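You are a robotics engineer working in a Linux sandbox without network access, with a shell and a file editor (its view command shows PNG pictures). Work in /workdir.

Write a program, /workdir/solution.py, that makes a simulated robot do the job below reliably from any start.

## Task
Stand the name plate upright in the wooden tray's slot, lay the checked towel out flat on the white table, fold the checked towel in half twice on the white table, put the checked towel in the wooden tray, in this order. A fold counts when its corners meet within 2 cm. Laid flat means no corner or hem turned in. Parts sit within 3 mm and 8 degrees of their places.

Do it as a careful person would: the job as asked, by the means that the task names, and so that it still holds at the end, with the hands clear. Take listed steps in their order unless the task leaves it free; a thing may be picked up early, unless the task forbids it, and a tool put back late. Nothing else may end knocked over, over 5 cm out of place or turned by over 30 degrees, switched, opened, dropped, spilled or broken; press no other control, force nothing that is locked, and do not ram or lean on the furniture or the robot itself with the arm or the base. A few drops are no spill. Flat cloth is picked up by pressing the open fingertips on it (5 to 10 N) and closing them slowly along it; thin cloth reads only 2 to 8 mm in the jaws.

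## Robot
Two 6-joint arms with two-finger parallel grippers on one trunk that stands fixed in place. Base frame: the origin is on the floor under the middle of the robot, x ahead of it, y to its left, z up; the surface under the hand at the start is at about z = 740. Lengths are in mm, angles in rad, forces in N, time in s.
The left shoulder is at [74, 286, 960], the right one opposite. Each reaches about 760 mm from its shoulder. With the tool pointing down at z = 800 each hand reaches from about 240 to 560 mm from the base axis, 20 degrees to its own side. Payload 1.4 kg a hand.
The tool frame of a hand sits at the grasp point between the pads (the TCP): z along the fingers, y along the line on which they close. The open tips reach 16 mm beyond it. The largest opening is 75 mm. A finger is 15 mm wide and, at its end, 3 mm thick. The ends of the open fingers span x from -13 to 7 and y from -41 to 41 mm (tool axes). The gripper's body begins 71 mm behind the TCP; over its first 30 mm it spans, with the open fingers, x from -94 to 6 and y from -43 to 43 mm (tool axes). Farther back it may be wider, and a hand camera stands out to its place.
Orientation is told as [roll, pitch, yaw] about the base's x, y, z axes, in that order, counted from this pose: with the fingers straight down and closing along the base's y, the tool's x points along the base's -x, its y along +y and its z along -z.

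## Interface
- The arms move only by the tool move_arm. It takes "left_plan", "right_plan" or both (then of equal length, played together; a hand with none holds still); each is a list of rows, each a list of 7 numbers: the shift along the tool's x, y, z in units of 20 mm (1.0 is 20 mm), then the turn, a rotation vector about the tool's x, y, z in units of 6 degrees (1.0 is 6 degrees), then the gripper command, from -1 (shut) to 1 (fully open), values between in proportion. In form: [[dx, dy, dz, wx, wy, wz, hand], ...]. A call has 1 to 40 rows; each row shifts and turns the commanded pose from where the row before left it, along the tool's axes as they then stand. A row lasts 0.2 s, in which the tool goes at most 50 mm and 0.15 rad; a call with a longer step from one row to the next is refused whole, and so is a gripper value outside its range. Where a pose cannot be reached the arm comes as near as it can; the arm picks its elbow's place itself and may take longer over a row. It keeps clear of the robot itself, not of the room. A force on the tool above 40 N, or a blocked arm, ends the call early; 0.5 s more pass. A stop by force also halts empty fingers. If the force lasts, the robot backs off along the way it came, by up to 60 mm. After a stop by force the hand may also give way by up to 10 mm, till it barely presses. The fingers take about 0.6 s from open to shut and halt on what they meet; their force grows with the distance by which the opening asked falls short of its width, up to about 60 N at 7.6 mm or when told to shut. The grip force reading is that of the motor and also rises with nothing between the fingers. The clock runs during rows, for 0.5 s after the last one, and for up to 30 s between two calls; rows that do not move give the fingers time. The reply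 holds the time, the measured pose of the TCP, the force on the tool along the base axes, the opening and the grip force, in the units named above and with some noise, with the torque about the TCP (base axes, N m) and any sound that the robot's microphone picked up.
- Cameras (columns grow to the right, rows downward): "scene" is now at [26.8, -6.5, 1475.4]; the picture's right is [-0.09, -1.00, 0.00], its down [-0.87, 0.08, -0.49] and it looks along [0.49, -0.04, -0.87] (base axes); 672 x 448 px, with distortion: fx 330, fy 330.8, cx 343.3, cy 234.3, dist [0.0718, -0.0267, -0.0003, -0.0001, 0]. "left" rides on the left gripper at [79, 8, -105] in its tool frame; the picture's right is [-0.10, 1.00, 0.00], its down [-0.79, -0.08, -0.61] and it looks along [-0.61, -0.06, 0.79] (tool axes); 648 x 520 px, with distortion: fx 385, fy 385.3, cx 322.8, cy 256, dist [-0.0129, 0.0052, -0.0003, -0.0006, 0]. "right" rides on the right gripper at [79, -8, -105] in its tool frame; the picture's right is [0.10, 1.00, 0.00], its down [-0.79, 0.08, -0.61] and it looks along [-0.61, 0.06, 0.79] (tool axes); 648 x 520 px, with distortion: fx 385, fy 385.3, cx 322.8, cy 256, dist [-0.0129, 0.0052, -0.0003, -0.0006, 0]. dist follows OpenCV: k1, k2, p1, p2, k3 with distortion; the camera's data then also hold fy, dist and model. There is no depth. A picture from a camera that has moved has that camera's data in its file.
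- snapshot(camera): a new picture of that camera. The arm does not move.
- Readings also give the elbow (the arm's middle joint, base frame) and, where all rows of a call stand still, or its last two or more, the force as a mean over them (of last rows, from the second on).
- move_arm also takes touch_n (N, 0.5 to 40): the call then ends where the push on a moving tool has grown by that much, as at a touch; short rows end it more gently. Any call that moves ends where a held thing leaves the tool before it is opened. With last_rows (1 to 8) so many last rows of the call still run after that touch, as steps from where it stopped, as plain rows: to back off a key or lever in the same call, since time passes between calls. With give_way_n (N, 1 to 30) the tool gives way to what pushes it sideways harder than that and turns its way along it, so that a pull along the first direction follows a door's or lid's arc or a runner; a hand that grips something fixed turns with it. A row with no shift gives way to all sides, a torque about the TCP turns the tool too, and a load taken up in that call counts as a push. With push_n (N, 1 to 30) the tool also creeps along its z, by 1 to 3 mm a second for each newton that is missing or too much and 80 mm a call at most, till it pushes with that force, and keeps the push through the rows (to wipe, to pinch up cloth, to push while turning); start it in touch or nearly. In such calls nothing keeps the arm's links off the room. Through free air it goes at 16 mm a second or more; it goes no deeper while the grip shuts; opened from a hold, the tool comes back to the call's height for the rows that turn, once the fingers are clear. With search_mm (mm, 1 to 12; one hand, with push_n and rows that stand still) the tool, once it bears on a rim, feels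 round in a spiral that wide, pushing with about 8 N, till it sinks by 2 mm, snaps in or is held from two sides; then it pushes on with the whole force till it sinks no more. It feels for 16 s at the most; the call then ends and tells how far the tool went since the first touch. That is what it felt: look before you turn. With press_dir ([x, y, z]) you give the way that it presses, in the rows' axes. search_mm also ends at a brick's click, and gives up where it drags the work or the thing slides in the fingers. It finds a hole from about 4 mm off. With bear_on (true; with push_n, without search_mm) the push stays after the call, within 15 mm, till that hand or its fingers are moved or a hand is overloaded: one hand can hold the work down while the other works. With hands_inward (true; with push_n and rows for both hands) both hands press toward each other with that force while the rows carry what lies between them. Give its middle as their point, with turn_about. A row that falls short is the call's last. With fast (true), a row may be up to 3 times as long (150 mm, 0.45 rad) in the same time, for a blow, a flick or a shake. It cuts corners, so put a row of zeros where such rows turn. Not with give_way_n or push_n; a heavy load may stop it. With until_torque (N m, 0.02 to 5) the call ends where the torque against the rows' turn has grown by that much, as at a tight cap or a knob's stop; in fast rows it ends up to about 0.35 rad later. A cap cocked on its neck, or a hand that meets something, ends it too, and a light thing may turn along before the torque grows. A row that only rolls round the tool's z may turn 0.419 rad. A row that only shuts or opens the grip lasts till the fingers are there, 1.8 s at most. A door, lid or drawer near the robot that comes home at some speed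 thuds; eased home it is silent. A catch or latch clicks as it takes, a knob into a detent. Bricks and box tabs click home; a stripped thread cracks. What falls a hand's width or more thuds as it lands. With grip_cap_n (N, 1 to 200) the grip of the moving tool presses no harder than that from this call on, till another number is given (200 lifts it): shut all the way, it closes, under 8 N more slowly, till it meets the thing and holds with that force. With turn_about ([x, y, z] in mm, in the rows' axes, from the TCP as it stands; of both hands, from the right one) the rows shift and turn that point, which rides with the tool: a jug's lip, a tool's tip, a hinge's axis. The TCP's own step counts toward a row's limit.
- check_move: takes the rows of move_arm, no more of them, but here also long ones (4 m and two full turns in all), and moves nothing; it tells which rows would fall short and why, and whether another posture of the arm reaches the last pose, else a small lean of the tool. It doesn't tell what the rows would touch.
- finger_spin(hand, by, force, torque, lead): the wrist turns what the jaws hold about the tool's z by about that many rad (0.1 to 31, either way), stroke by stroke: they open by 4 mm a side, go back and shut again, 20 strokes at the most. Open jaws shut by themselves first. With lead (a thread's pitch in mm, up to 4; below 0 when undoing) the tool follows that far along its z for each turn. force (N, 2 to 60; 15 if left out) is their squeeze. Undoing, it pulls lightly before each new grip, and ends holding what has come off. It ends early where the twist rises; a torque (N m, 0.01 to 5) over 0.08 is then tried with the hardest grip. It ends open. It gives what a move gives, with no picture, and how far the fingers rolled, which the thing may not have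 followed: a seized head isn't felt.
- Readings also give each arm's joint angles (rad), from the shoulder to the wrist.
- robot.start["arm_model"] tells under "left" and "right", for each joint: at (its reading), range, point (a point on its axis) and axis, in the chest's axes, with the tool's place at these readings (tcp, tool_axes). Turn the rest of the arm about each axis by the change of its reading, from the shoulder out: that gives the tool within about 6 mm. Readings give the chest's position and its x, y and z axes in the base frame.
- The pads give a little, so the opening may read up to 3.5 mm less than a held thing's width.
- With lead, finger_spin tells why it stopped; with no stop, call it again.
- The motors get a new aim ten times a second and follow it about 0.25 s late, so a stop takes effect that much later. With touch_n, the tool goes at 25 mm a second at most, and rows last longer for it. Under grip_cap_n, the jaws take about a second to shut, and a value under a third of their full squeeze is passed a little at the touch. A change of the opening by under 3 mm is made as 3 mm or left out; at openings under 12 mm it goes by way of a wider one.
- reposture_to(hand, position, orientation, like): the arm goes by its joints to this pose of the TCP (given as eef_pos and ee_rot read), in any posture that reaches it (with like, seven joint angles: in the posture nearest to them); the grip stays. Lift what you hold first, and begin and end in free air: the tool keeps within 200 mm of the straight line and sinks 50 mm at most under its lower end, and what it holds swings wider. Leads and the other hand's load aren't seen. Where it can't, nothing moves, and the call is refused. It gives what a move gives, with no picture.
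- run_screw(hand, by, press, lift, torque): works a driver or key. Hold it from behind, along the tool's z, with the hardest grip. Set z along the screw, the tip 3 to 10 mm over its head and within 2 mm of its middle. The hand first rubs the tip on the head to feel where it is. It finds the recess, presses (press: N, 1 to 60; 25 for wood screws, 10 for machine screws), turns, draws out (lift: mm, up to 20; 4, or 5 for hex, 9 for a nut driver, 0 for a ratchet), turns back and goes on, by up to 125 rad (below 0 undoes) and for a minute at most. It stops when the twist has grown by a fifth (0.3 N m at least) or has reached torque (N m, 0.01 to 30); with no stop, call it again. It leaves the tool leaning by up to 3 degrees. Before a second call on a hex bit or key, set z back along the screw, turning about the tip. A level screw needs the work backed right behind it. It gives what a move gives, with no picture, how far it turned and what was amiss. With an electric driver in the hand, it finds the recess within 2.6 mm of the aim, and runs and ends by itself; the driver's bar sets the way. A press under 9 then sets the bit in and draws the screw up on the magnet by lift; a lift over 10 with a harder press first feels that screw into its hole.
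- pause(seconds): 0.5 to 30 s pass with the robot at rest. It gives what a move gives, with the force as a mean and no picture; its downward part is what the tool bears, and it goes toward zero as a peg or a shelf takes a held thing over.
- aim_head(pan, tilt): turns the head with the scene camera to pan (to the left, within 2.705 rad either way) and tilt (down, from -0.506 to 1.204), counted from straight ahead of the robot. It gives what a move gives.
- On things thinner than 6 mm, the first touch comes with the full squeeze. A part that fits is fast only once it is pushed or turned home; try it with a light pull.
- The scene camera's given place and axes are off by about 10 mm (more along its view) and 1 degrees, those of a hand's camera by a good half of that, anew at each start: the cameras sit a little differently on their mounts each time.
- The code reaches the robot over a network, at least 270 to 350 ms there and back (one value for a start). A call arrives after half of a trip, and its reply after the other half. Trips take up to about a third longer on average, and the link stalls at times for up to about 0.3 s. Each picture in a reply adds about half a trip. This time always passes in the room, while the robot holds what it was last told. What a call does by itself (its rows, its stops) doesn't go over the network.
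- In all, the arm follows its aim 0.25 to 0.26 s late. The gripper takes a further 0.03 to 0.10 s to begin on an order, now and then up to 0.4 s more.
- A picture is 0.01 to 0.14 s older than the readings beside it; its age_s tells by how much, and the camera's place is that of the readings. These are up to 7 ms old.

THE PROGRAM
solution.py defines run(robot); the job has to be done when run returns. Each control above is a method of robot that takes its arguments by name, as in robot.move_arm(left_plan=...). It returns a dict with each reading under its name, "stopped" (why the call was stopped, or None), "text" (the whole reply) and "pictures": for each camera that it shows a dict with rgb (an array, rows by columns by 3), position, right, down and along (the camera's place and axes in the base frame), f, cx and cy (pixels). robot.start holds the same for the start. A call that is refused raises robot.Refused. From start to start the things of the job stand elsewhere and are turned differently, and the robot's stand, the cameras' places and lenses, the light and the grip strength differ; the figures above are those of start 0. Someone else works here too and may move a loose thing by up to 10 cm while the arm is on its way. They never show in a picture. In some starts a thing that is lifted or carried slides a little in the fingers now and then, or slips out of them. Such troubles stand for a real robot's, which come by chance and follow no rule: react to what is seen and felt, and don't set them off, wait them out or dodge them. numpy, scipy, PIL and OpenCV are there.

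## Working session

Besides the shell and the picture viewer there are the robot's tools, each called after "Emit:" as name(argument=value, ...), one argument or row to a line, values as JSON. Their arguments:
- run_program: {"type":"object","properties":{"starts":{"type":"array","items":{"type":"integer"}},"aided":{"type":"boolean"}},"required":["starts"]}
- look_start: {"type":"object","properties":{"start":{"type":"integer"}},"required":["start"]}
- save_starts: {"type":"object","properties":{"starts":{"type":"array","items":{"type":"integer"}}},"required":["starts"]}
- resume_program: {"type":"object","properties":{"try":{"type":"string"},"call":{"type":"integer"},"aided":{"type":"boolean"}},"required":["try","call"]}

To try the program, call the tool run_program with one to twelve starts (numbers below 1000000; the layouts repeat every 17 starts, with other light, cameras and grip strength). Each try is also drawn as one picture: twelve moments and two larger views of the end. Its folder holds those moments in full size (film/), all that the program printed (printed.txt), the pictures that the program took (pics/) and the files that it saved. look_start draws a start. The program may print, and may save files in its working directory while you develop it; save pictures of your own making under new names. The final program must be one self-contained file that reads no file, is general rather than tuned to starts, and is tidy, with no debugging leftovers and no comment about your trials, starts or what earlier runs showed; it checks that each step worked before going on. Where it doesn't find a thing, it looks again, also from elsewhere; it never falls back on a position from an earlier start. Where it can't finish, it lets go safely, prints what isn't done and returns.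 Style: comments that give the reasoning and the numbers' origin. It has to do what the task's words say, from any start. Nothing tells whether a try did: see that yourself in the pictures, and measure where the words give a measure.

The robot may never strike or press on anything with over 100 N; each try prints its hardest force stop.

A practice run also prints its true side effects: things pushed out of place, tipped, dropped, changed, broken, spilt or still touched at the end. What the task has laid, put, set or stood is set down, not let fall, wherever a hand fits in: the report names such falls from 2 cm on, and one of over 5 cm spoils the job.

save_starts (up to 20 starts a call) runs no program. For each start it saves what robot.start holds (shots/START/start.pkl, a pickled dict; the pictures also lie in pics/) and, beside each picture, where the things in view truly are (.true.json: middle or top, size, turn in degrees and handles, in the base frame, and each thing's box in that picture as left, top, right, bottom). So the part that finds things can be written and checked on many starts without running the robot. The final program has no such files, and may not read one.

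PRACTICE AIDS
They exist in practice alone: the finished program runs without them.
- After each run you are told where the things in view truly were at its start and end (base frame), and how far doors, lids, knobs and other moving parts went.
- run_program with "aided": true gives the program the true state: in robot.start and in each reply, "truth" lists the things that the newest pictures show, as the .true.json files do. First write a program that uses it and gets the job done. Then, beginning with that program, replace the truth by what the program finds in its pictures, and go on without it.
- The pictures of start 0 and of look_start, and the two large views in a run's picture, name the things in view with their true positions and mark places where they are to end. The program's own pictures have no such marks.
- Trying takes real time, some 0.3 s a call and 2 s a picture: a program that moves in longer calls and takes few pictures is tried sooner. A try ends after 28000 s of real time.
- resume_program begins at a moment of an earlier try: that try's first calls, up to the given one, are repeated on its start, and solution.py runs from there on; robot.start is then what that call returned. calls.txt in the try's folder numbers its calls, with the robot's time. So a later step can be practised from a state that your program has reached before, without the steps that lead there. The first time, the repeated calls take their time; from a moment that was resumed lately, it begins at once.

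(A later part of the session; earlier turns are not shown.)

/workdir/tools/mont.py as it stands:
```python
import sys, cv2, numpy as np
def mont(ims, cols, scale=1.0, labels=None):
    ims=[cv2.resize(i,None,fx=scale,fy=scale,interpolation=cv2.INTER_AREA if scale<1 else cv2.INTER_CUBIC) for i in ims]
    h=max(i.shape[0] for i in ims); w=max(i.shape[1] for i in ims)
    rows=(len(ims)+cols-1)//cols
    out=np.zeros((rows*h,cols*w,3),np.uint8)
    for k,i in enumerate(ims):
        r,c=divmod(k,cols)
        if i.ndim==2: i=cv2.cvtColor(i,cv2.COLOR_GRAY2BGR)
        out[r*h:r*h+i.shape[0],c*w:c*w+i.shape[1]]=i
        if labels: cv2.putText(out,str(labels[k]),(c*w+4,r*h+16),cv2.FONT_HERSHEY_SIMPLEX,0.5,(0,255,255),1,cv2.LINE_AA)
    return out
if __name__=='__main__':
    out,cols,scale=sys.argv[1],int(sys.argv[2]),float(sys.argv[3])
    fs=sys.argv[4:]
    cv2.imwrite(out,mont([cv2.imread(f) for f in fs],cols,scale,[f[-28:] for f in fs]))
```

```bash
cd /workdir && cat runs/121_start5/log.txt | head -150
```

```text
#2 t282 open 1.0(0,0,2,2) [88] 0.07 0.07 0.20 0.20 faults 0 slack 3
   offset [ 0. -4.] 0.97 240
   offset [ 2. -2.] 0.97 70
   nick 1 0.73 0.81
   offset [-4.  2.] 0.98 240
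   offset [-4. -2.] 0.97 70
   nick 3 0.71 1.04
   offset [-4.  4.] 0.96 240
   offset [ 0. -4.] 0.97 240
   offset [-2.  0.] 0.98 70
   offset [2. 0.] 0.98 70
   flanks [-1.7  3.1]
   flanks [-3.7  2.3]
   miss [ 2.5 -6.2]
   miss [ 0.5 -0.2]
   level l 0.12
   level r -0.11
   level l -0.00
   level r -0.12
   level r -0.02
#23 l 418,187 y-90 w2.3 c3 d142 r-0.5 M-0.02 z1 F5
#23 r 419,-186 y90 w2.3 c0 d137 r0.8 M-0.02 z1 F5
   flanks [-0.1  2.8]
   flanks [-2.1 -0.6]
   errors {'left': np.float64(1.3533367902242004), 'right': np.float64(-1.3127522219625676)}
   way 1
  span 390 lag 3
#32 t342 FOLD [0. 0.] 0.0 [0. 0.] None true 353,-62,0 348,-60,1 348,372,3 350,367,0 z [10, 3, 1, 14] 14 gaps [5, 6, 429, 432, 434, 427]
#34 t342 FOLD [0. 0.] 0.0 [490. 345. 492. -46.] None true 353,-62,0 348,-60,1 348,372,3 350,367,0 z [10, 3, 1, 14] 14 gaps [5, 6, 429, 432, 434, 427]
#41 t374 FOLD [435. 158.] -91.0 [435. 165.] 44 true 221,-79,0 219,-84,1 -212,-88,3 -207,-86,0 z [7, 3, 1, 13] 13 gaps [5, 6, 429, 432, 434, 427]
#47 t393 FOLD [508. 134.] -139.0 [436. 169.] 44 true 220,-82,0 218,-87,1 -194,-96,3 -189,-93,0 z [3, 1, 13, 7] 25 gaps [5, 6, 410, 413, 415, 408]
   end [  0.5 -12.6] [-12.1 146.6] [-1.6 -7.5] [286.3  56.5] [382.8 -54.4]
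   end [2.2 0.4] [ -6.9 146.6] [ 2.9 -1.3] [286.1  55.8] [380. -57.]
#50 t399 FOLD [333.  -1.] -143.0 [ -7. 147.] None true 4,-69,0 3,-74,1 -408,-110,3 -403,-107,0 z [3, 1, 13, 7] 25 gaps [5, 6, 410, 413, 415, 408]
   miss [-1.7 -4. ]
   miss [0.5 0.8]
   level l 0.13
   level r -0.20
   level l -0.14
   level r -0.14
   level r -0.14
   level r 0.08
#57 edge [('l', 5.5, array([-2.4,  0.5, -0.1])), ('r', 2.7, array([ 0. , -2.2,  0.3]))]
   w [5.5, 2.7]
   w [5.1, 2.7]
   w [5.1, 2.7]
#61 t424 FOLD [0. 0.] 0.0 [0. 0.] None true 243,63,417 241,70,420 229,65,13 227,43,11 z [29, 19, 346, 405] 442 gaps [7, 22, 406, 407, 404, 410]
   w [5.1, 2.7]
#63 t432 FOLD [0. 0.] 0.0 [0. 0.] None true 652,62,163 651,69,167 347,72,0 342,47,3 z [152, 0, 15, 138] 187 gaps [8, 25, 349, 346, 345, 350]
   w [5.1, 2.3]
   end [11.3  7.7] [ 13.2 156. ] [3.2 4.5] [340.6  69.8] [337.9 -86.8]
   end [0.8 0.7] [ 15.9 156.8] [0.9 1. ] [339.8  69.6] [337.2 -88. ]
#66 t437 FOLD [339.  -9.] -175.0 [ 16. 157.] None true -118,-61,94 -118,-69,99 -15,-80,0 -8,-55,3 z [7, 0, 15, 5] 123 gaps [9, 25, 142, 143, 140, 147]
   w [5.1, 2.7]
   laid [array([ 1.5, -3.7,  3.4]), array([5.2, 0.9, 4.5])]
#72 t447 FOLD [339.  -9.] -175.0 [0. 0.] None true -14,-68,2 -14,-76,2 -12,-79,0 -4,-55,0 z [14, 0, 10, 15] 26 gaps [8, 25, 16, 4, 11, 23]
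#76 t463 FOLD [339.  -9.] -175.0 [0. 0.] None true -6,-68,0 -8,-78,0 -12,-79,0 -4,-56,0 z [14, 0, 11, 15] 25 gaps [10, 24, 13, 4, 12, 23]
#78 t468 FOLD [453. -13.] -1.0 [215. 161.] 20 true -115,71,0 -114,81,0 -110,82,0 -115,58,0 z [14, 0, 11, 15] 25 gaps [10, 24, 13, 4, 12, 23]
   level r 0.04
#84 t487 FOLD [ 476. -166.] -1.0 [211. 164.] 20 true -113,74,0 -113,82,0 -108,85,0 -114,59,0 z [13, 0, 12, 15] 24 gaps [9, 25, 14, 5, 12, 23]
   offset [0. 4.] 0.96 240
   offset [2. 6.] 0.94 70
#88 t492 FOLD [ 477. -241.] -91.0 [-1. 36.] None true -149,-115,0 -158,-115,0 -160,-110,0 -135,-116,0 z [13, 0, 12, 15] 24 gaps [9, 25, 14, 5, 12, 23]
   miss [-5.1]
   miss [-0.4]
   level r 0.18
   level r 0.10
   level r -0.03
#94 edge [('r', 7.8, array([ 7.2, -3.1,  0.4]))]
   left 0.07 w 3.1
#96 t507 FOLD [ 477. -241.] -91.0 [0. 0.] None true -153,-110,1 -161,-105,2 -166,-106,0 -141,-112,0 z [0, 30, 30, 13] 71 gaps [9, 25, 12, 5, 13, 21]
#99 t511 FOLD [ 470. -422.] -0.0 [0. 0.] None true -93,184,1 -87,190,2 -88,205,0 -97,174,1 z [0, 25, 42, 17] 90 gaps [8, 32, 10, 15, 21, 18]
#101 t514 FOLD [ 470. -422.] -0.0 [0. 0.] None true -92,143,9 -86,147,8 -85,169,0 -95,141,11 z [0, 8, 27, 35] 80 gaps [7, 31, 4, 23, 28, 11]
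   laid [array([-0.1,  8.3,  7.4])]
#107 t525 FOLD [ 470. -422.] -0.0 [0. 0.] None true -102,65,7 -96,71,8 -90,92,6 -103,59,6 z [6, 8, 9, 17] 37 gaps [8, 35, 6, 21, 29, 14]
```

```bash
cd /workdir && cat src/m_fold.py
```

```text
# ---------------------------------------------------------------- steps 3 and 4: folding, and into the tray

FOLDED = {1: vec(437, 157), 2: vec(222, 164)}      # as measured: each fold's bend takes up a few mm
HALF = FOLDED[1][1] / 2
LAYER = 1.15             # the cloth's thickness, as felt
BITE = 39.0              # less than two checks of cloth slide under the finger instead of rising
GAP = 11.0               # the outer finger comes down this far beyond the hems

END_SPAN, END_LEAN = 124.0, np.radians(30)         # leaning apart, two grippers that face each other come this close


def facing(tips, out, z, slant=0.0, tilt=0.0, lean=END_LEAN):
    """Both hands' poses at an end of the towel that points along the heading out. slant raises
    the left hand and lowers the right one; tilt swings the fingertips outward."""
    middle, turn, poses = at_height(tips.mean(0), z), rot(-slant * along(out)), {}
    for hand, tip in zip(HANDS, tips):
        R = turn @ rot(tilt * along(out - np.pi / 2)) @ tool_down(out + SIDE[hand] * np.pi / 2, lean)
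        poses[hand] = middle + turn @ (at_height(tip, z) - middle) - TIP * R[:, 2], R
    return poses


def across(end, width, back=0.0):
    """The left and the right hand's point of an end, which is a frame in its middle with x pointing outward."""
    return out_of(end, [(-back, -SIDE[hand] * width / 2) for hand in HANDS])


def jaw_pose(tip, R, out, width):
    """The pose in which the inner one of two fingertips, that far apart, is at tip."""
    return tip + width / 2 * R[:, 1] * np.sign(R[:, 1] @ out) - TIP * R[:, 2], R


class Folding(ClothHands):
    """The first fold is made by lifting the towel by the fold line; the corners then miss by twice the pinch's
    error. A pinch doesn't take several layers surely, so from then on the towel is held by its edges."""

    def run(self, folds=0, toward=0.0, way=1, last=3):
        side = SIDE[self.station.near]
        for _ in range(14):
            try:
                if folds == 0:
                    way = self.first_fold(Flattening(self.station).run())
                    folds, toward = 1, side * np.pi / 2
                    continue
                top, frame = self.packet(folds, toward)
                if folds == last: return
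                if frame is None:
                    folds = 0
                elif folds == 1:
                    toward, end = side * np.radians(140), self.turn_end(frame)
                    if end is not None:
                        self.second_fold(end, way)
                        folds, toward = 2, (1 - way) * np.pi / 2       # the closed edge is on the tray's side of this heading
                else:
                    toward = 0.0
                    if self.stow(top, frame):
                        return
            except Lost as lost:
                blame(lost)
                self.put_down()
        raise Trouble("the towel is not folded")

    def packet(self, folds, toward):
        """The view, and the folded towel's frame, with x along its length and as near to that heading as can be;
        None for the frame if the size is wrong."""
        top = self.look()
        sheets = top.sheets()
        if not sheets:
            return top, None
        frame, size = sheets[0].outline()
        if size[0] < size[1]:
            frame, size = frame + (0, 0, np.pi / 2), size[::-1]
        frame[2] = toward + wrap(frame[2] - toward, np.pi)
        dev_fold(self.body, frame, size, sheets[0])
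        return top, frame if (np.abs(size - FOLDED[folds]) < 22).all() else None

    def slide(self, frame, goal, places, width):
        """Moves the towel from frame to goal under fingertips that press on these places of it. Cloth
        holds better on cloth than on the table, so the layers stay as they are."""
        body, ways = self.body, {}
        for hand, place in places.items():
            steps = [frame + s * (goal - frame) for s in np.linspace(0, 1, 7)]
            ahead = self.azimuth(hand, out_of(steps[3], place))
            yaw = ahead + wrap(steps[3][2] + np.pi / 2 - ahead, np.pi if len(places) > 1 else 1e-6) - steps[3][2]
            ways[hand] = [body.arm[hand].reach(at_height(out_of(step, place), TABLE_Z + 3), yaw + step[2], 0.0, True, 40) for step in steps]
            if not all(ways[hand]):
                raise OutOfReach
        pressed = {h: [self.pressed(h, *pose, 6) for pose in way] for h, way in ways.items()}
        self.hover({h: way[0] for h, way in ways.items()}, 45, opening(width))
        body.move({h: [(way[0][0] + 12 * UP, way[0][1]), pressed[h][0]] for h, way in ways.items()}, step=9, rest=1)
        if width:                # it takes both fingertips to turn the towel with one hand
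            self.level(places)
        body.move({h: [(p, R @ way[0][1].T @ body.aim(h)[1]) for p, R in way] for h, way in pressed.items()}, step=12)
        body.move({h: (way[-1][0] + 60 * UP, way[-1][1]) for h, way in ways.items()}, step=14)

    def sight(self, end, back, slack):
        """Each hand's camera finds the corner on its side. Returns the end's frame, and where the fingertips hold it."""
        views = {hand: Top(self.body.look(hand), self.station.table, self.station.tray) for hand in HANDS}
        for reach in (slack, 18):
            turns = [wrap(close.grain(point) - end[2], np.pi / 2) for point, close in zip(across(end, 100, 25), views.values())]
            end, corners = end + (0, 0, np.mean(turns)), []
            for hand, close in views.items():
                sides = np.sort(-SIDE[hand] * vec(HALF - 45 - reach / 2, HALF + reach + 8))
                box = close.extent(end, (-back, sides[0]), (reach + 8, sides[1]))
                if box is None:
                    raise Lost
                corners.append(vec(box[1, 0], box[int(SIDE[hand] < 0), 1]))
            shift, run, corners = np.mean(corners, 0), corners[1] - corners[0], out_of(end, corners)
            print("   end", shift, run, np.degrees(turns), *corners)
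            if np.abs(shift).max() > reach + 4 or abs(run[0]) > 25 or abs(run[1] - 2 * HALF) > 25:
                raise Lost
            end = np.r_[corners.mean(0), end[2]]
        dev_fold(self.body, end, run, None)
        return end, corners + across(end, END_SPAN - 2 * HALF) - end[:2]

    def take_edge(self, poses, out, layers, bite, gap=GAP):
        """poses: where each hand's inner finger pins all layers. The outer one comes along the table and pushes their edges
        up against it. Till they have all begun to rise, the hand rolls so that this finger stays down."""
        body, wide = self.body, bite + gap

        def rolled(R, width):
            return rot(np.arcsin(layers * LAYER / (max(width, bite - V.get('rl', 0)) + 3)) * np.cross(UP, out)) @ R

        def at(height):
            return {h: jaw_pose(p + TIP * R[:, 2] + height * UP, rolled(R, wide), out, wide)
                    for h, (p, R) in poses.items()}

        body.move(at(25), step=15, grip=opening(wide), rest=1)
        self.press(at(0), 2.5)
        strokes = {}
        for hand, (_, upright) in poses.items():
            p, R = body.aim(hand)
            pin, R = p - jaw_pose(np.zeros(3), R, out, wide)[0], rolled(np.eye(3), wide).T @ R
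            strokes[hand] = [(*jaw_pose(pin, rolled(R, width), out, width), opening(width)) for width in np.r_[wide - 5:V.get('shut', 0) + 3:-5, [V.get('shut', 0)] * 3]]
            self.holds[hand] = heading(-out) - yaw_of(upright)
        if V.get('watch'):
            for a, b in ((0, 3), (3, 5), (5, 7)):
                body.play({h: way[a:b] for h, way in strokes.items()}); body.look('right'); dev_fold(body, np.r_[poses['right'][0][:2], heading(out)], vec(body.width('left'), body.width('right')), None)
            strokes = {h: way[7:] for h, way in strokes.items()}
        if body.play(strokes):
            body.jaws(poses, opening(V.get('shut', 0)), rows=2)
        print("#%d edge" % body.robot.n, [(h[0], body.width(h), body.tip(h) - p - TIP * R[:, 2]) for h, (p, R) in poses.items()])

    def lay_edge(self, poses, out):
        """Lets go at these poses. Only the outer finger moves, and the cloth springs after it."""
        body = self.body
        body.move(poses, step=10, rest=1)
        tips = {hand: body.tip(hand) for hand in poses}
        body.play({h: [(*jaw_pose(p + TIP * R[:, 2], R, out, width), opening(width + body.width(h))) for width in (0, 5, 10, 15, 20, 24, 24)]
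                   for h, (p, R) in poses.items()})
        self.holds.clear()
        body.move({h: (body.aim(h)[0] - 45 * R[:, 2] + 15 * UP, R) for h, (_, R) in poses.items()}, step=12)
        print("   laid", [(tips[h] - p - TIP * R[:, 2]) for h, (p, R) in poses.items()])
        return tips

    def pat(self, hand, points, ridge, layers):
        """Presses a ridge flat at these points, with the fingertips in line with it."""
        way = []
        for point in points:
            p, R = self.pinch_pose(hand, Spot(point, ridge, self.azimuth(hand, point)), 30)
            way += [(p + (layers * LAYER + height) * UP, R) for height in (24, -12, -12, 24)]
        self.body.move({hand: (way[0][0] + 25 * UP, way[0][1])}, by_joints=True, grip=opening(32))
        self.body.settle([hand])
        self.body.move({hand: way + [(way[-1][0] + 25 * UP, way[-1][1])]}, step=12)

    def carry_end(self, way, step):
        """way: the fingertips' places, the end's heading and its height. The hands gain reach by swinging away from the robot."""
        body, goals = self.body, []
        for place in way:
            options = (facing(*place, tilt=-tilt) for tilt in np.radians(np.arange(0, 80, 5)))
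            goals.append(next((poses for poses in options if all(body.arm[h].fits(*poses[h]) for h in HANDS)), None))
        if None in goals or body.move({h: [poses[h] for poses in goals] for h in HANDS}, step=step):
            raise Lost("carry_end %s" % (None in goals))
        print("   w", [body.width(hand) for hand in HANDS])
        if min(body.width(hand) for hand in HANDS) < 0.5:
            raise Lost

    def turn_end(self, frame):
        """Brings an end of the towel, once folded, to where both hands reach it. Returns its frame if it is there already."""
        hand, side = self.station.near, SIDE[self.station.near]
        end = np.r_[out_of(frame, (FOLDED[1][0] / 2, 0)), frame[2]]
        goal = vec(max(self.room()[0] + 105, 325), side * 10, side * np.radians(145))
        if abs(wrap(end[2] - goal[2])) < 0.25 and norm(end[:2] - goal[:2]) < 45:
            return end
        self.slide(end, goal, {hand: (-55, 0), OTHER[hand]: (-265, 0)}, 0)

    def first_fold(self, sheet):
        """The hands lift the towel by its middle line. An old crease can draw a pleat a row aside, which would put the corners
        35 mm apart. So each hand counts the stripes on both flanks, and tries again farther in if they are uneven."""
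        body, inset = self.body, V.get('inset1', 31)
        spots = line_spots(sheet, TOWEL[1] / 2, inset)
        inked = np.diff(sheet.pattern(vec((10, TOWEL[1] / 2 - 10), (10, TOWEL[1] / 2 + 10))))[0] * CHECK / 2

        def middle(close, spot, gathered):
            """How far the middle line lies from the spot, when that much cloth is drawn in from each side."""
            frame, sides = np.r_[spot.point, spot.closing], np.sort(np.sin(spot.inward - spot.closing) * vec(-10, 50))
            flanks = [close.stripe(frame, (x - 40, sides[0]), (x + 40, sides[1])) - inked + np.sign(x) * gathered
                      for x in (-40 - 1.75 * gathered, 40 + 1.75 * gathered)]
            print("   flanks", wrap(np.array(flanks), 40))
            return np.angle(np.exp(1j * np.pi * np.array(flanks) / CHECK).sum()) * CHECK / np.pi

        shifts, views = self.match(spots, sheet.top)
        spots, errors = {hand: shifted(spot, shifts[hand]) for hand, spot in spots.items()}, dict.fromkeys(HANDS, 0.0)
        for move in (18, 18, -54, 0):
            spots = {h: shifted(spot, (middle(views[h], spot, 3) + 0.25 * errors[h]) * along(spot.closing)[:2]) for h, spot in spots.items()}
            self.pinch(spots, 2.5)
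            spots = {hand: spot._replace(point=body.tip(hand)[:2]) for hand, spot in spots.items()}
            errors = {h: middle(Top(body.look(h), self.station.table, self.station.tray), spot, 20) for h, spot in spots.items()}
            print("   errors", errors)
            spots = {h: shifted(spot, move * along(spot.inward)[:2]) for h, spot in spots.items() if abs(errors[h]) > V.get('even', 6)}
            if not spots or not move:
                break
            self.let_go(list(spots))
            views = self.peer(spots, 30)
        span, side = norm(body.tip("left") - body.tip("right")) + 12, SIDE[self.station.near]
        tips = np.array([corner.frame[:2] for corner in sheet.corners])
        run = tips[1] - tips[0]
        end = np.argsort(tips @ run * np.sign(run[1]) * side)[2:]
        way = 1 if (end[tips[end, 0].argmin()] - sheet.white_corner()) % 2 == 0 else -1
        print("   way", way)
        x = max(self.room()[0] + 225, 490) if way > 0 else max(self.room()[0] + 60, 360)
        self.lay_doubled(TOWEL[1] / 2, span, way, x, -side * V.get('aside', 150))
        if V.get('iron', 1): self.crease(along((1 - way) * np.pi / 2))
        return way

    def crease(self, out):
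        """A fold that isn't pressed opens while it hangs, and its upper layer then lands 10 mm short."""
        body, ends, hand = self.body, {}, OTHER[self.station.near]
        dev_fold(body, vec(0, 0, 0), vec(0, 0), None)
        for h in HANDS:
            frame = np.r_[body.tip(h)[:2], heading(out)]
            box = Top(body.look(h), self.station.table, self.station.tray).extent(frame, (-110, -35), (30, 35))
            if box is None:
                return
            ends[h] = out_of(frame, (box[1, 0] - 13, 0))
        dev_fold(body, vec(0, 0, 0), np.r_[ends['left'], ends['right']], None)
        self.station.park([self.station.near])
        run = unit(ends[self.station.near] - ends[hand])
        spots = [Spot(ends[hand] + (k * 72 - 8) * run, heading(run), 0.0) for k in range(6)]
        self.pat(hand, [spot.point for spot in spots if self.within_reach({hand: spot})], heading(run), 2)

    def second_fold(self, end, way=1):
        """Both hands hang the towel by one end and lay it down in a U, so that the held end lands the way it lay."""
        body, near, far_hand = self.body, self.room()[0], OTHER[self.station.near]
        self.hover(facing(across(end, 195, 15), end[2], TABLE_Z + 60, lean=np.radians(17)), 0, 1.0)
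        end, holds = self.sight(end, 70, 30)
        out, stack = along(end[2]), TABLE_Z + 2 * LAYER + 3      # a leaning fingertip touches with its edge
        tips = holds - BITE * out[:2]
        self.take_edge(facing(tips, end[2], stack), out, 2, BITE)
        self.lay_in_u(end, tips, way)

    def lay_in_u(self, end, tips, closed=1):
        body, near, far_hand = self.body, self.room()[0], OTHER[self.station.near]
        out, stack = along(end[2]), TABLE_Z + 2 * LAYER + 3
        self.carry_end([(tips, end[2], stack + 20), (tips - 20 * out[:2], end[2], stack + 70)], 12)
        square, hanging = end[2] + wrap(np.pi - end[2]), FOLDED[1][0] - BITE
        start, top, high, slant = max(240, near + 5), TABLE_Z + hanging + 25, TABLE_Z + 170, np.radians(V.get('slant', 0))

        def at(x, z, slant=0.0, yaw=0.0):
            return across(vec(x, 0, square + yaw), END_SPAN), square + yaw, z, slant

        def arc(goal, out, angles):
            return [(goal + (at(far, 0)[0] - goal) * (1 - np.sin(a)), out, stack + 12 + (high - stack - 12) * np.cos(a) ** 1.3)
                    for a in np.radians(angles)]

        self.carry_end([at(430, 950), at(400, top, slant)], 20)
        self.carry_end([at(start, top, slant)], 20)
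        dev_look(body, vec(0, 0, 0))
        # The hands outrun what they pay out, so the lower half is dragged straight by about 50 mm.
        far = V.get('far', 655)
        end, brush = vec(far - 305, 0, square), V.get('brush', 120)
        way = [at(start + s * brush, top - 12 - V.get('dip', 40) * s, slant) for s in (0, 0.33, 0.67, 1)]
        way += [at(start + brush + s * (far - start - brush), top - 57 - (top - 57 - high) * s ** V.get('e', 1.2), slant * (1 - s)) for s in np.linspace(0, 1, 7)[1:]]
        for part in (way[:2], way[2:3], way[3:4], way[4:6], way[6:8], way[8:]) if V.get('trace') else [way]:
            self.carry_end(part, 15)
            dev_look(body, vec(0, 0, 0))
        if V.get('stop'): return
        self.carry_end(arc(across(end, END_SPAN, BITE), square, (13, 26, 39, 50)), 15)
        end, holds = self.sight(end, 60, 40)
        out = along(end[2])
        goal = holds + out_of(vec(0, 0, end[2]), (-V.get('short', 32), SIDE[self.station.near] * closed * V.get('bias', 3)))
        self.carry_end(arc(goal, end[2], (62, 74, 90)), 15)
        self.lay_edge(facing(goal, end[2], stack + 7, tilt=np.radians(35)), out)
        for h in HANDS: body.look(h)
        dev_fold(body, end, vec(0, 0), None)
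        self.station.park([self.station.near])
        self.pat(far_hand, across(np.r_[goal.mean(0), end[2]], 90, -V.get('ridge', 6)), end[2] + np.pi / 2, 4)
        body.look(far_hand)
        dev_fold(body, end, vec(0, 0), None)

    def stow(self, top, frame):
        """Hanging free, the layers would fan out. So the hand on the tray's side lifts only the closed edge
        that faces the tray, and draws the towel in over the rim. Returns whether it has done so."""
        body, hand, tray = self.body, self.station.near, self.station.tray
        side, bite = SIDE[hand], V.get('bite', 46)
        place = into(tray, frame)
        goal = np.r_[out_of(tray, (V.get('gx', 5), -side * (TRAY_HALF[1] + HALF + 60))), tray[2]]
        if abs(place[0] - V.get('gx', 5)) > 14 or not 40 < -side * place[1] - TRAY_HALF[1] - HALF < 110 or abs(frame[2] - tray[2]) > 0.08:
            self.slide(frame, goal, {hand: (0, 0)}, 70)
            return False
        edge = np.r_[out_of(frame, (V.get('v', 0), side * FOLDED[2][1] / 2)), frame[2] + side * np.pi / 2]
        shifts, views = self.match({hand: Spot(edge[:2], edge[2], frame[2])}, top)
        edge[:2] += shifts[hand]
        box = views[hand].extent(edge, (-50, -35), (30, 35))
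        if box is None:
            raise Lost
        edge[:2] = out_of(edge, (box[1, 0], 0))
        dev_fold(body, edge, box[1], None)
        out, pin = along(edge[2]), np.r_[out_of(edge, (-bite, 0)), TABLE_Z + 4 * LAYER]
        p, upright = self.pinch_pose(hand, Spot(pin[:2], edge[2], frame[2]), 10)
        self.take_edge({hand: (p + 4 * LAYER * UP, upright)}, out, 4, bite)

        def pose(point, z, tilt):
            R = rot(np.radians(tilt) * np.cross(UP, out)) @ upright
            return at_height(point, z) - TIP * R[:, 2], R

        body.move({hand: [pose(pin, TABLE_Z + 18, 0), pose(pin, TABLE_Z + 45, 15)]}, step=12)
        close = Top(body.look(hand), self.station.table, self.station.tray)
        left = close.at(out_of(edge, cells((-12, -10), (-4, 10)) * RES)).mean()
        print("   left %.2f w %.1f" % (left, body.width(hand)))
        dev_fold(body, edge, vec(0, 0), None)
        h, roll = V.get('h', 68), V.get('roll', 35)
        way = [out_of(tray, (into(tray, pin)[0], side * y)) for y in (-TRAY_HALF[1] - 70, -70, 10, HALF - bite / 2 + V.get('more', 12))]
        body.move({hand: [pose(way[0], TABLE_Z + h, roll), pose(way[1], TABLE_Z + h, roll)]}, step=12)
        body.look(hand); dev_look(body, tray)
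        body.move({hand: [pose(way[2], TABLE_Z + h * 0.75, roll), pose(way[3], RIM_Z, roll * 0.7)]}, step=12)
        body.look(hand); dev_fold(body, tray, vec(0, 0), None)
        self.lay_edge({hand: pose(way[3], TRAY_FLOOR + 8, 0)}, out)
        body.look(hand)
        self.look()
        dev_fold(body, tray, vec(0, 0), None)
        return True
```

```bash
cd /workdir && ls runs/121_start5/ runs/121_start5/pics | head -120; cat tools/seq.py | head -40; cat tools/pk.py | head -40
```

```text
runs/121_start5/:
cal.pkl
calls.txt
film
film.png
log.txt
pics
printed.txt
s002_scene.pkl
s004_right.pkl
s006_right.pkl
s008_left.pkl
s010_left.pkl
s012_left.pkl
s013_right.pkl
s015_left.pkl
s016_right.pkl
s024_left.pkl
s025_right.pkl
s033_left.pkl
s034_right.pkl
s041_scene.pkl
s047_scene.pkl
s049_left.pkl
s050_right.pkl
s061_scene.pkl
s063_scene.pkl
s065_left.pkl
s066_right.pkl
s071_left.pkl
s072_right.pkl
s076_left.pkl
s078_scene.pkl
s084_scene.pkl
s086_right.pkl
s088_right.pkl
s096_right.pkl
s098_right.pkl
s099_scene.pkl
s101_right.pkl
s105_right.pkl
s107_scene.pkl
solution.py

runs/121_start5/pics:
155_scene.json
155_scene.png
157_scene.json
157_scene.png
159_right.json
159_right.png
161_right.json
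161_right.png
163_left.json
163_left.png
165_left.json
165_left.png
168_left.json
168_left.png
169_right.json
169_right.png
171_left.json
171_left.png
172_right.json
172_right.png
181_left.json
181_left.png
182_right.json
182_right.png
191_left.json
191_left.png
192_right.json
192_right.png
200_scene.json
200_scene.png
206_scene.json
206_scene.png
208_left.json
208_left.png
209_right.json
209_right.png
221_scene.json
221_scene.png
223_scene.json
223_scene.png
225_left.json
225_left.png
226_right.json
226_right.png
231_left.json
231_left.png
232_right.json
232_right.png
237_left.json
237_left.png
239_scene.json
239_scene.png
245_scene.json
245_scene.png
247_right.json
247_right.png
249_right.json
249_right.png
257_right.json
257_right.png
259_right.json
259_right.png
260_scene.json
260_scene.png
262_right.json
262_right.png
266_right.json
266_right.png
268_scene.json
268_scene.png
"""seq.py out run res starts... : the scene pictures of the cloth stage from above"""
import sys; sys.path.insert(0,'/workdir/tools')
from off import *
out,run,res=sys.argv[1],sys.argv[2],float(sys.argv[3])
starts=[int(a) for a in sys.argv[4:]] or sorted(int(d.split('start')[1]) for d in glob.glob(f'runs/{run}_start*'))
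import os; first=int(os.environ.get('FIRST',5)); last=int(os.environ.get('LAST',99))
rows=[]
for i in starts:
    b,vs,t=tried(run,i); sc=[(k,v) for k,v in vs.items() if v.camera=='scene'][first:last]; row=[]
    for k,v in sc:
        c=vec(max(t[0]-10,450),max(t[1]+400,0),741.5); im=plane(v,c,vec(0,-1,0),vec(-1,0,0),330,260,res)
        tw=thing(v.rec,'checked towel')
        for q in (tw['own_corners'] if tw else []):
            q=v.on_level(v.project(np.array(q)),741.5)-c
            cv2.circle(im,(int((330-q[1])/res),int((260-q[0])/res)),2,(255,0,0),-1)
        cv2.putText(im,'%d #%d %s'%(i,k,tw and tw['lies_open']),(3,13),0,0.45,(0,255,255),1,cv2.LINE_AA); row.append(im)
    rows.append(row)
n=max(len(r) for r in rows); z=next(r for r in rows if r)[0]*0; cols=int(os.environ.get('COLS',n))
cv2.imwrite(out,mont([im for r in rows for im in r+[z]*((n-len(r)) if cols==n else 0)],cols))
import sys,pickle,glob,cv2,numpy as np
sys.path.insert(0,'/workdir/tools')
from mont import mont
def load(f):
    r=pickle.load(open(f,'rb')); r['pic']['rgb']=cv2.imdecode(np.frombuffer(r['png'],np.uint8),1)[:,:,::-1].copy(); return r
def thing(r,name):
    for t in r['truth'] or []:
        if t['name']==name: return t
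if __name__=='__main__':
    out,cols,scale=sys.argv[1],int(sys.argv[2]),float(sys.argv[3]); fs=sys.argv[4:]
    cv2.imwrite(out,mont([load(f)['pic']['rgb'][:,:,::-1].copy() for f in fs],cols,scale,[f[5:][-34:-4] for f in fs]))
```

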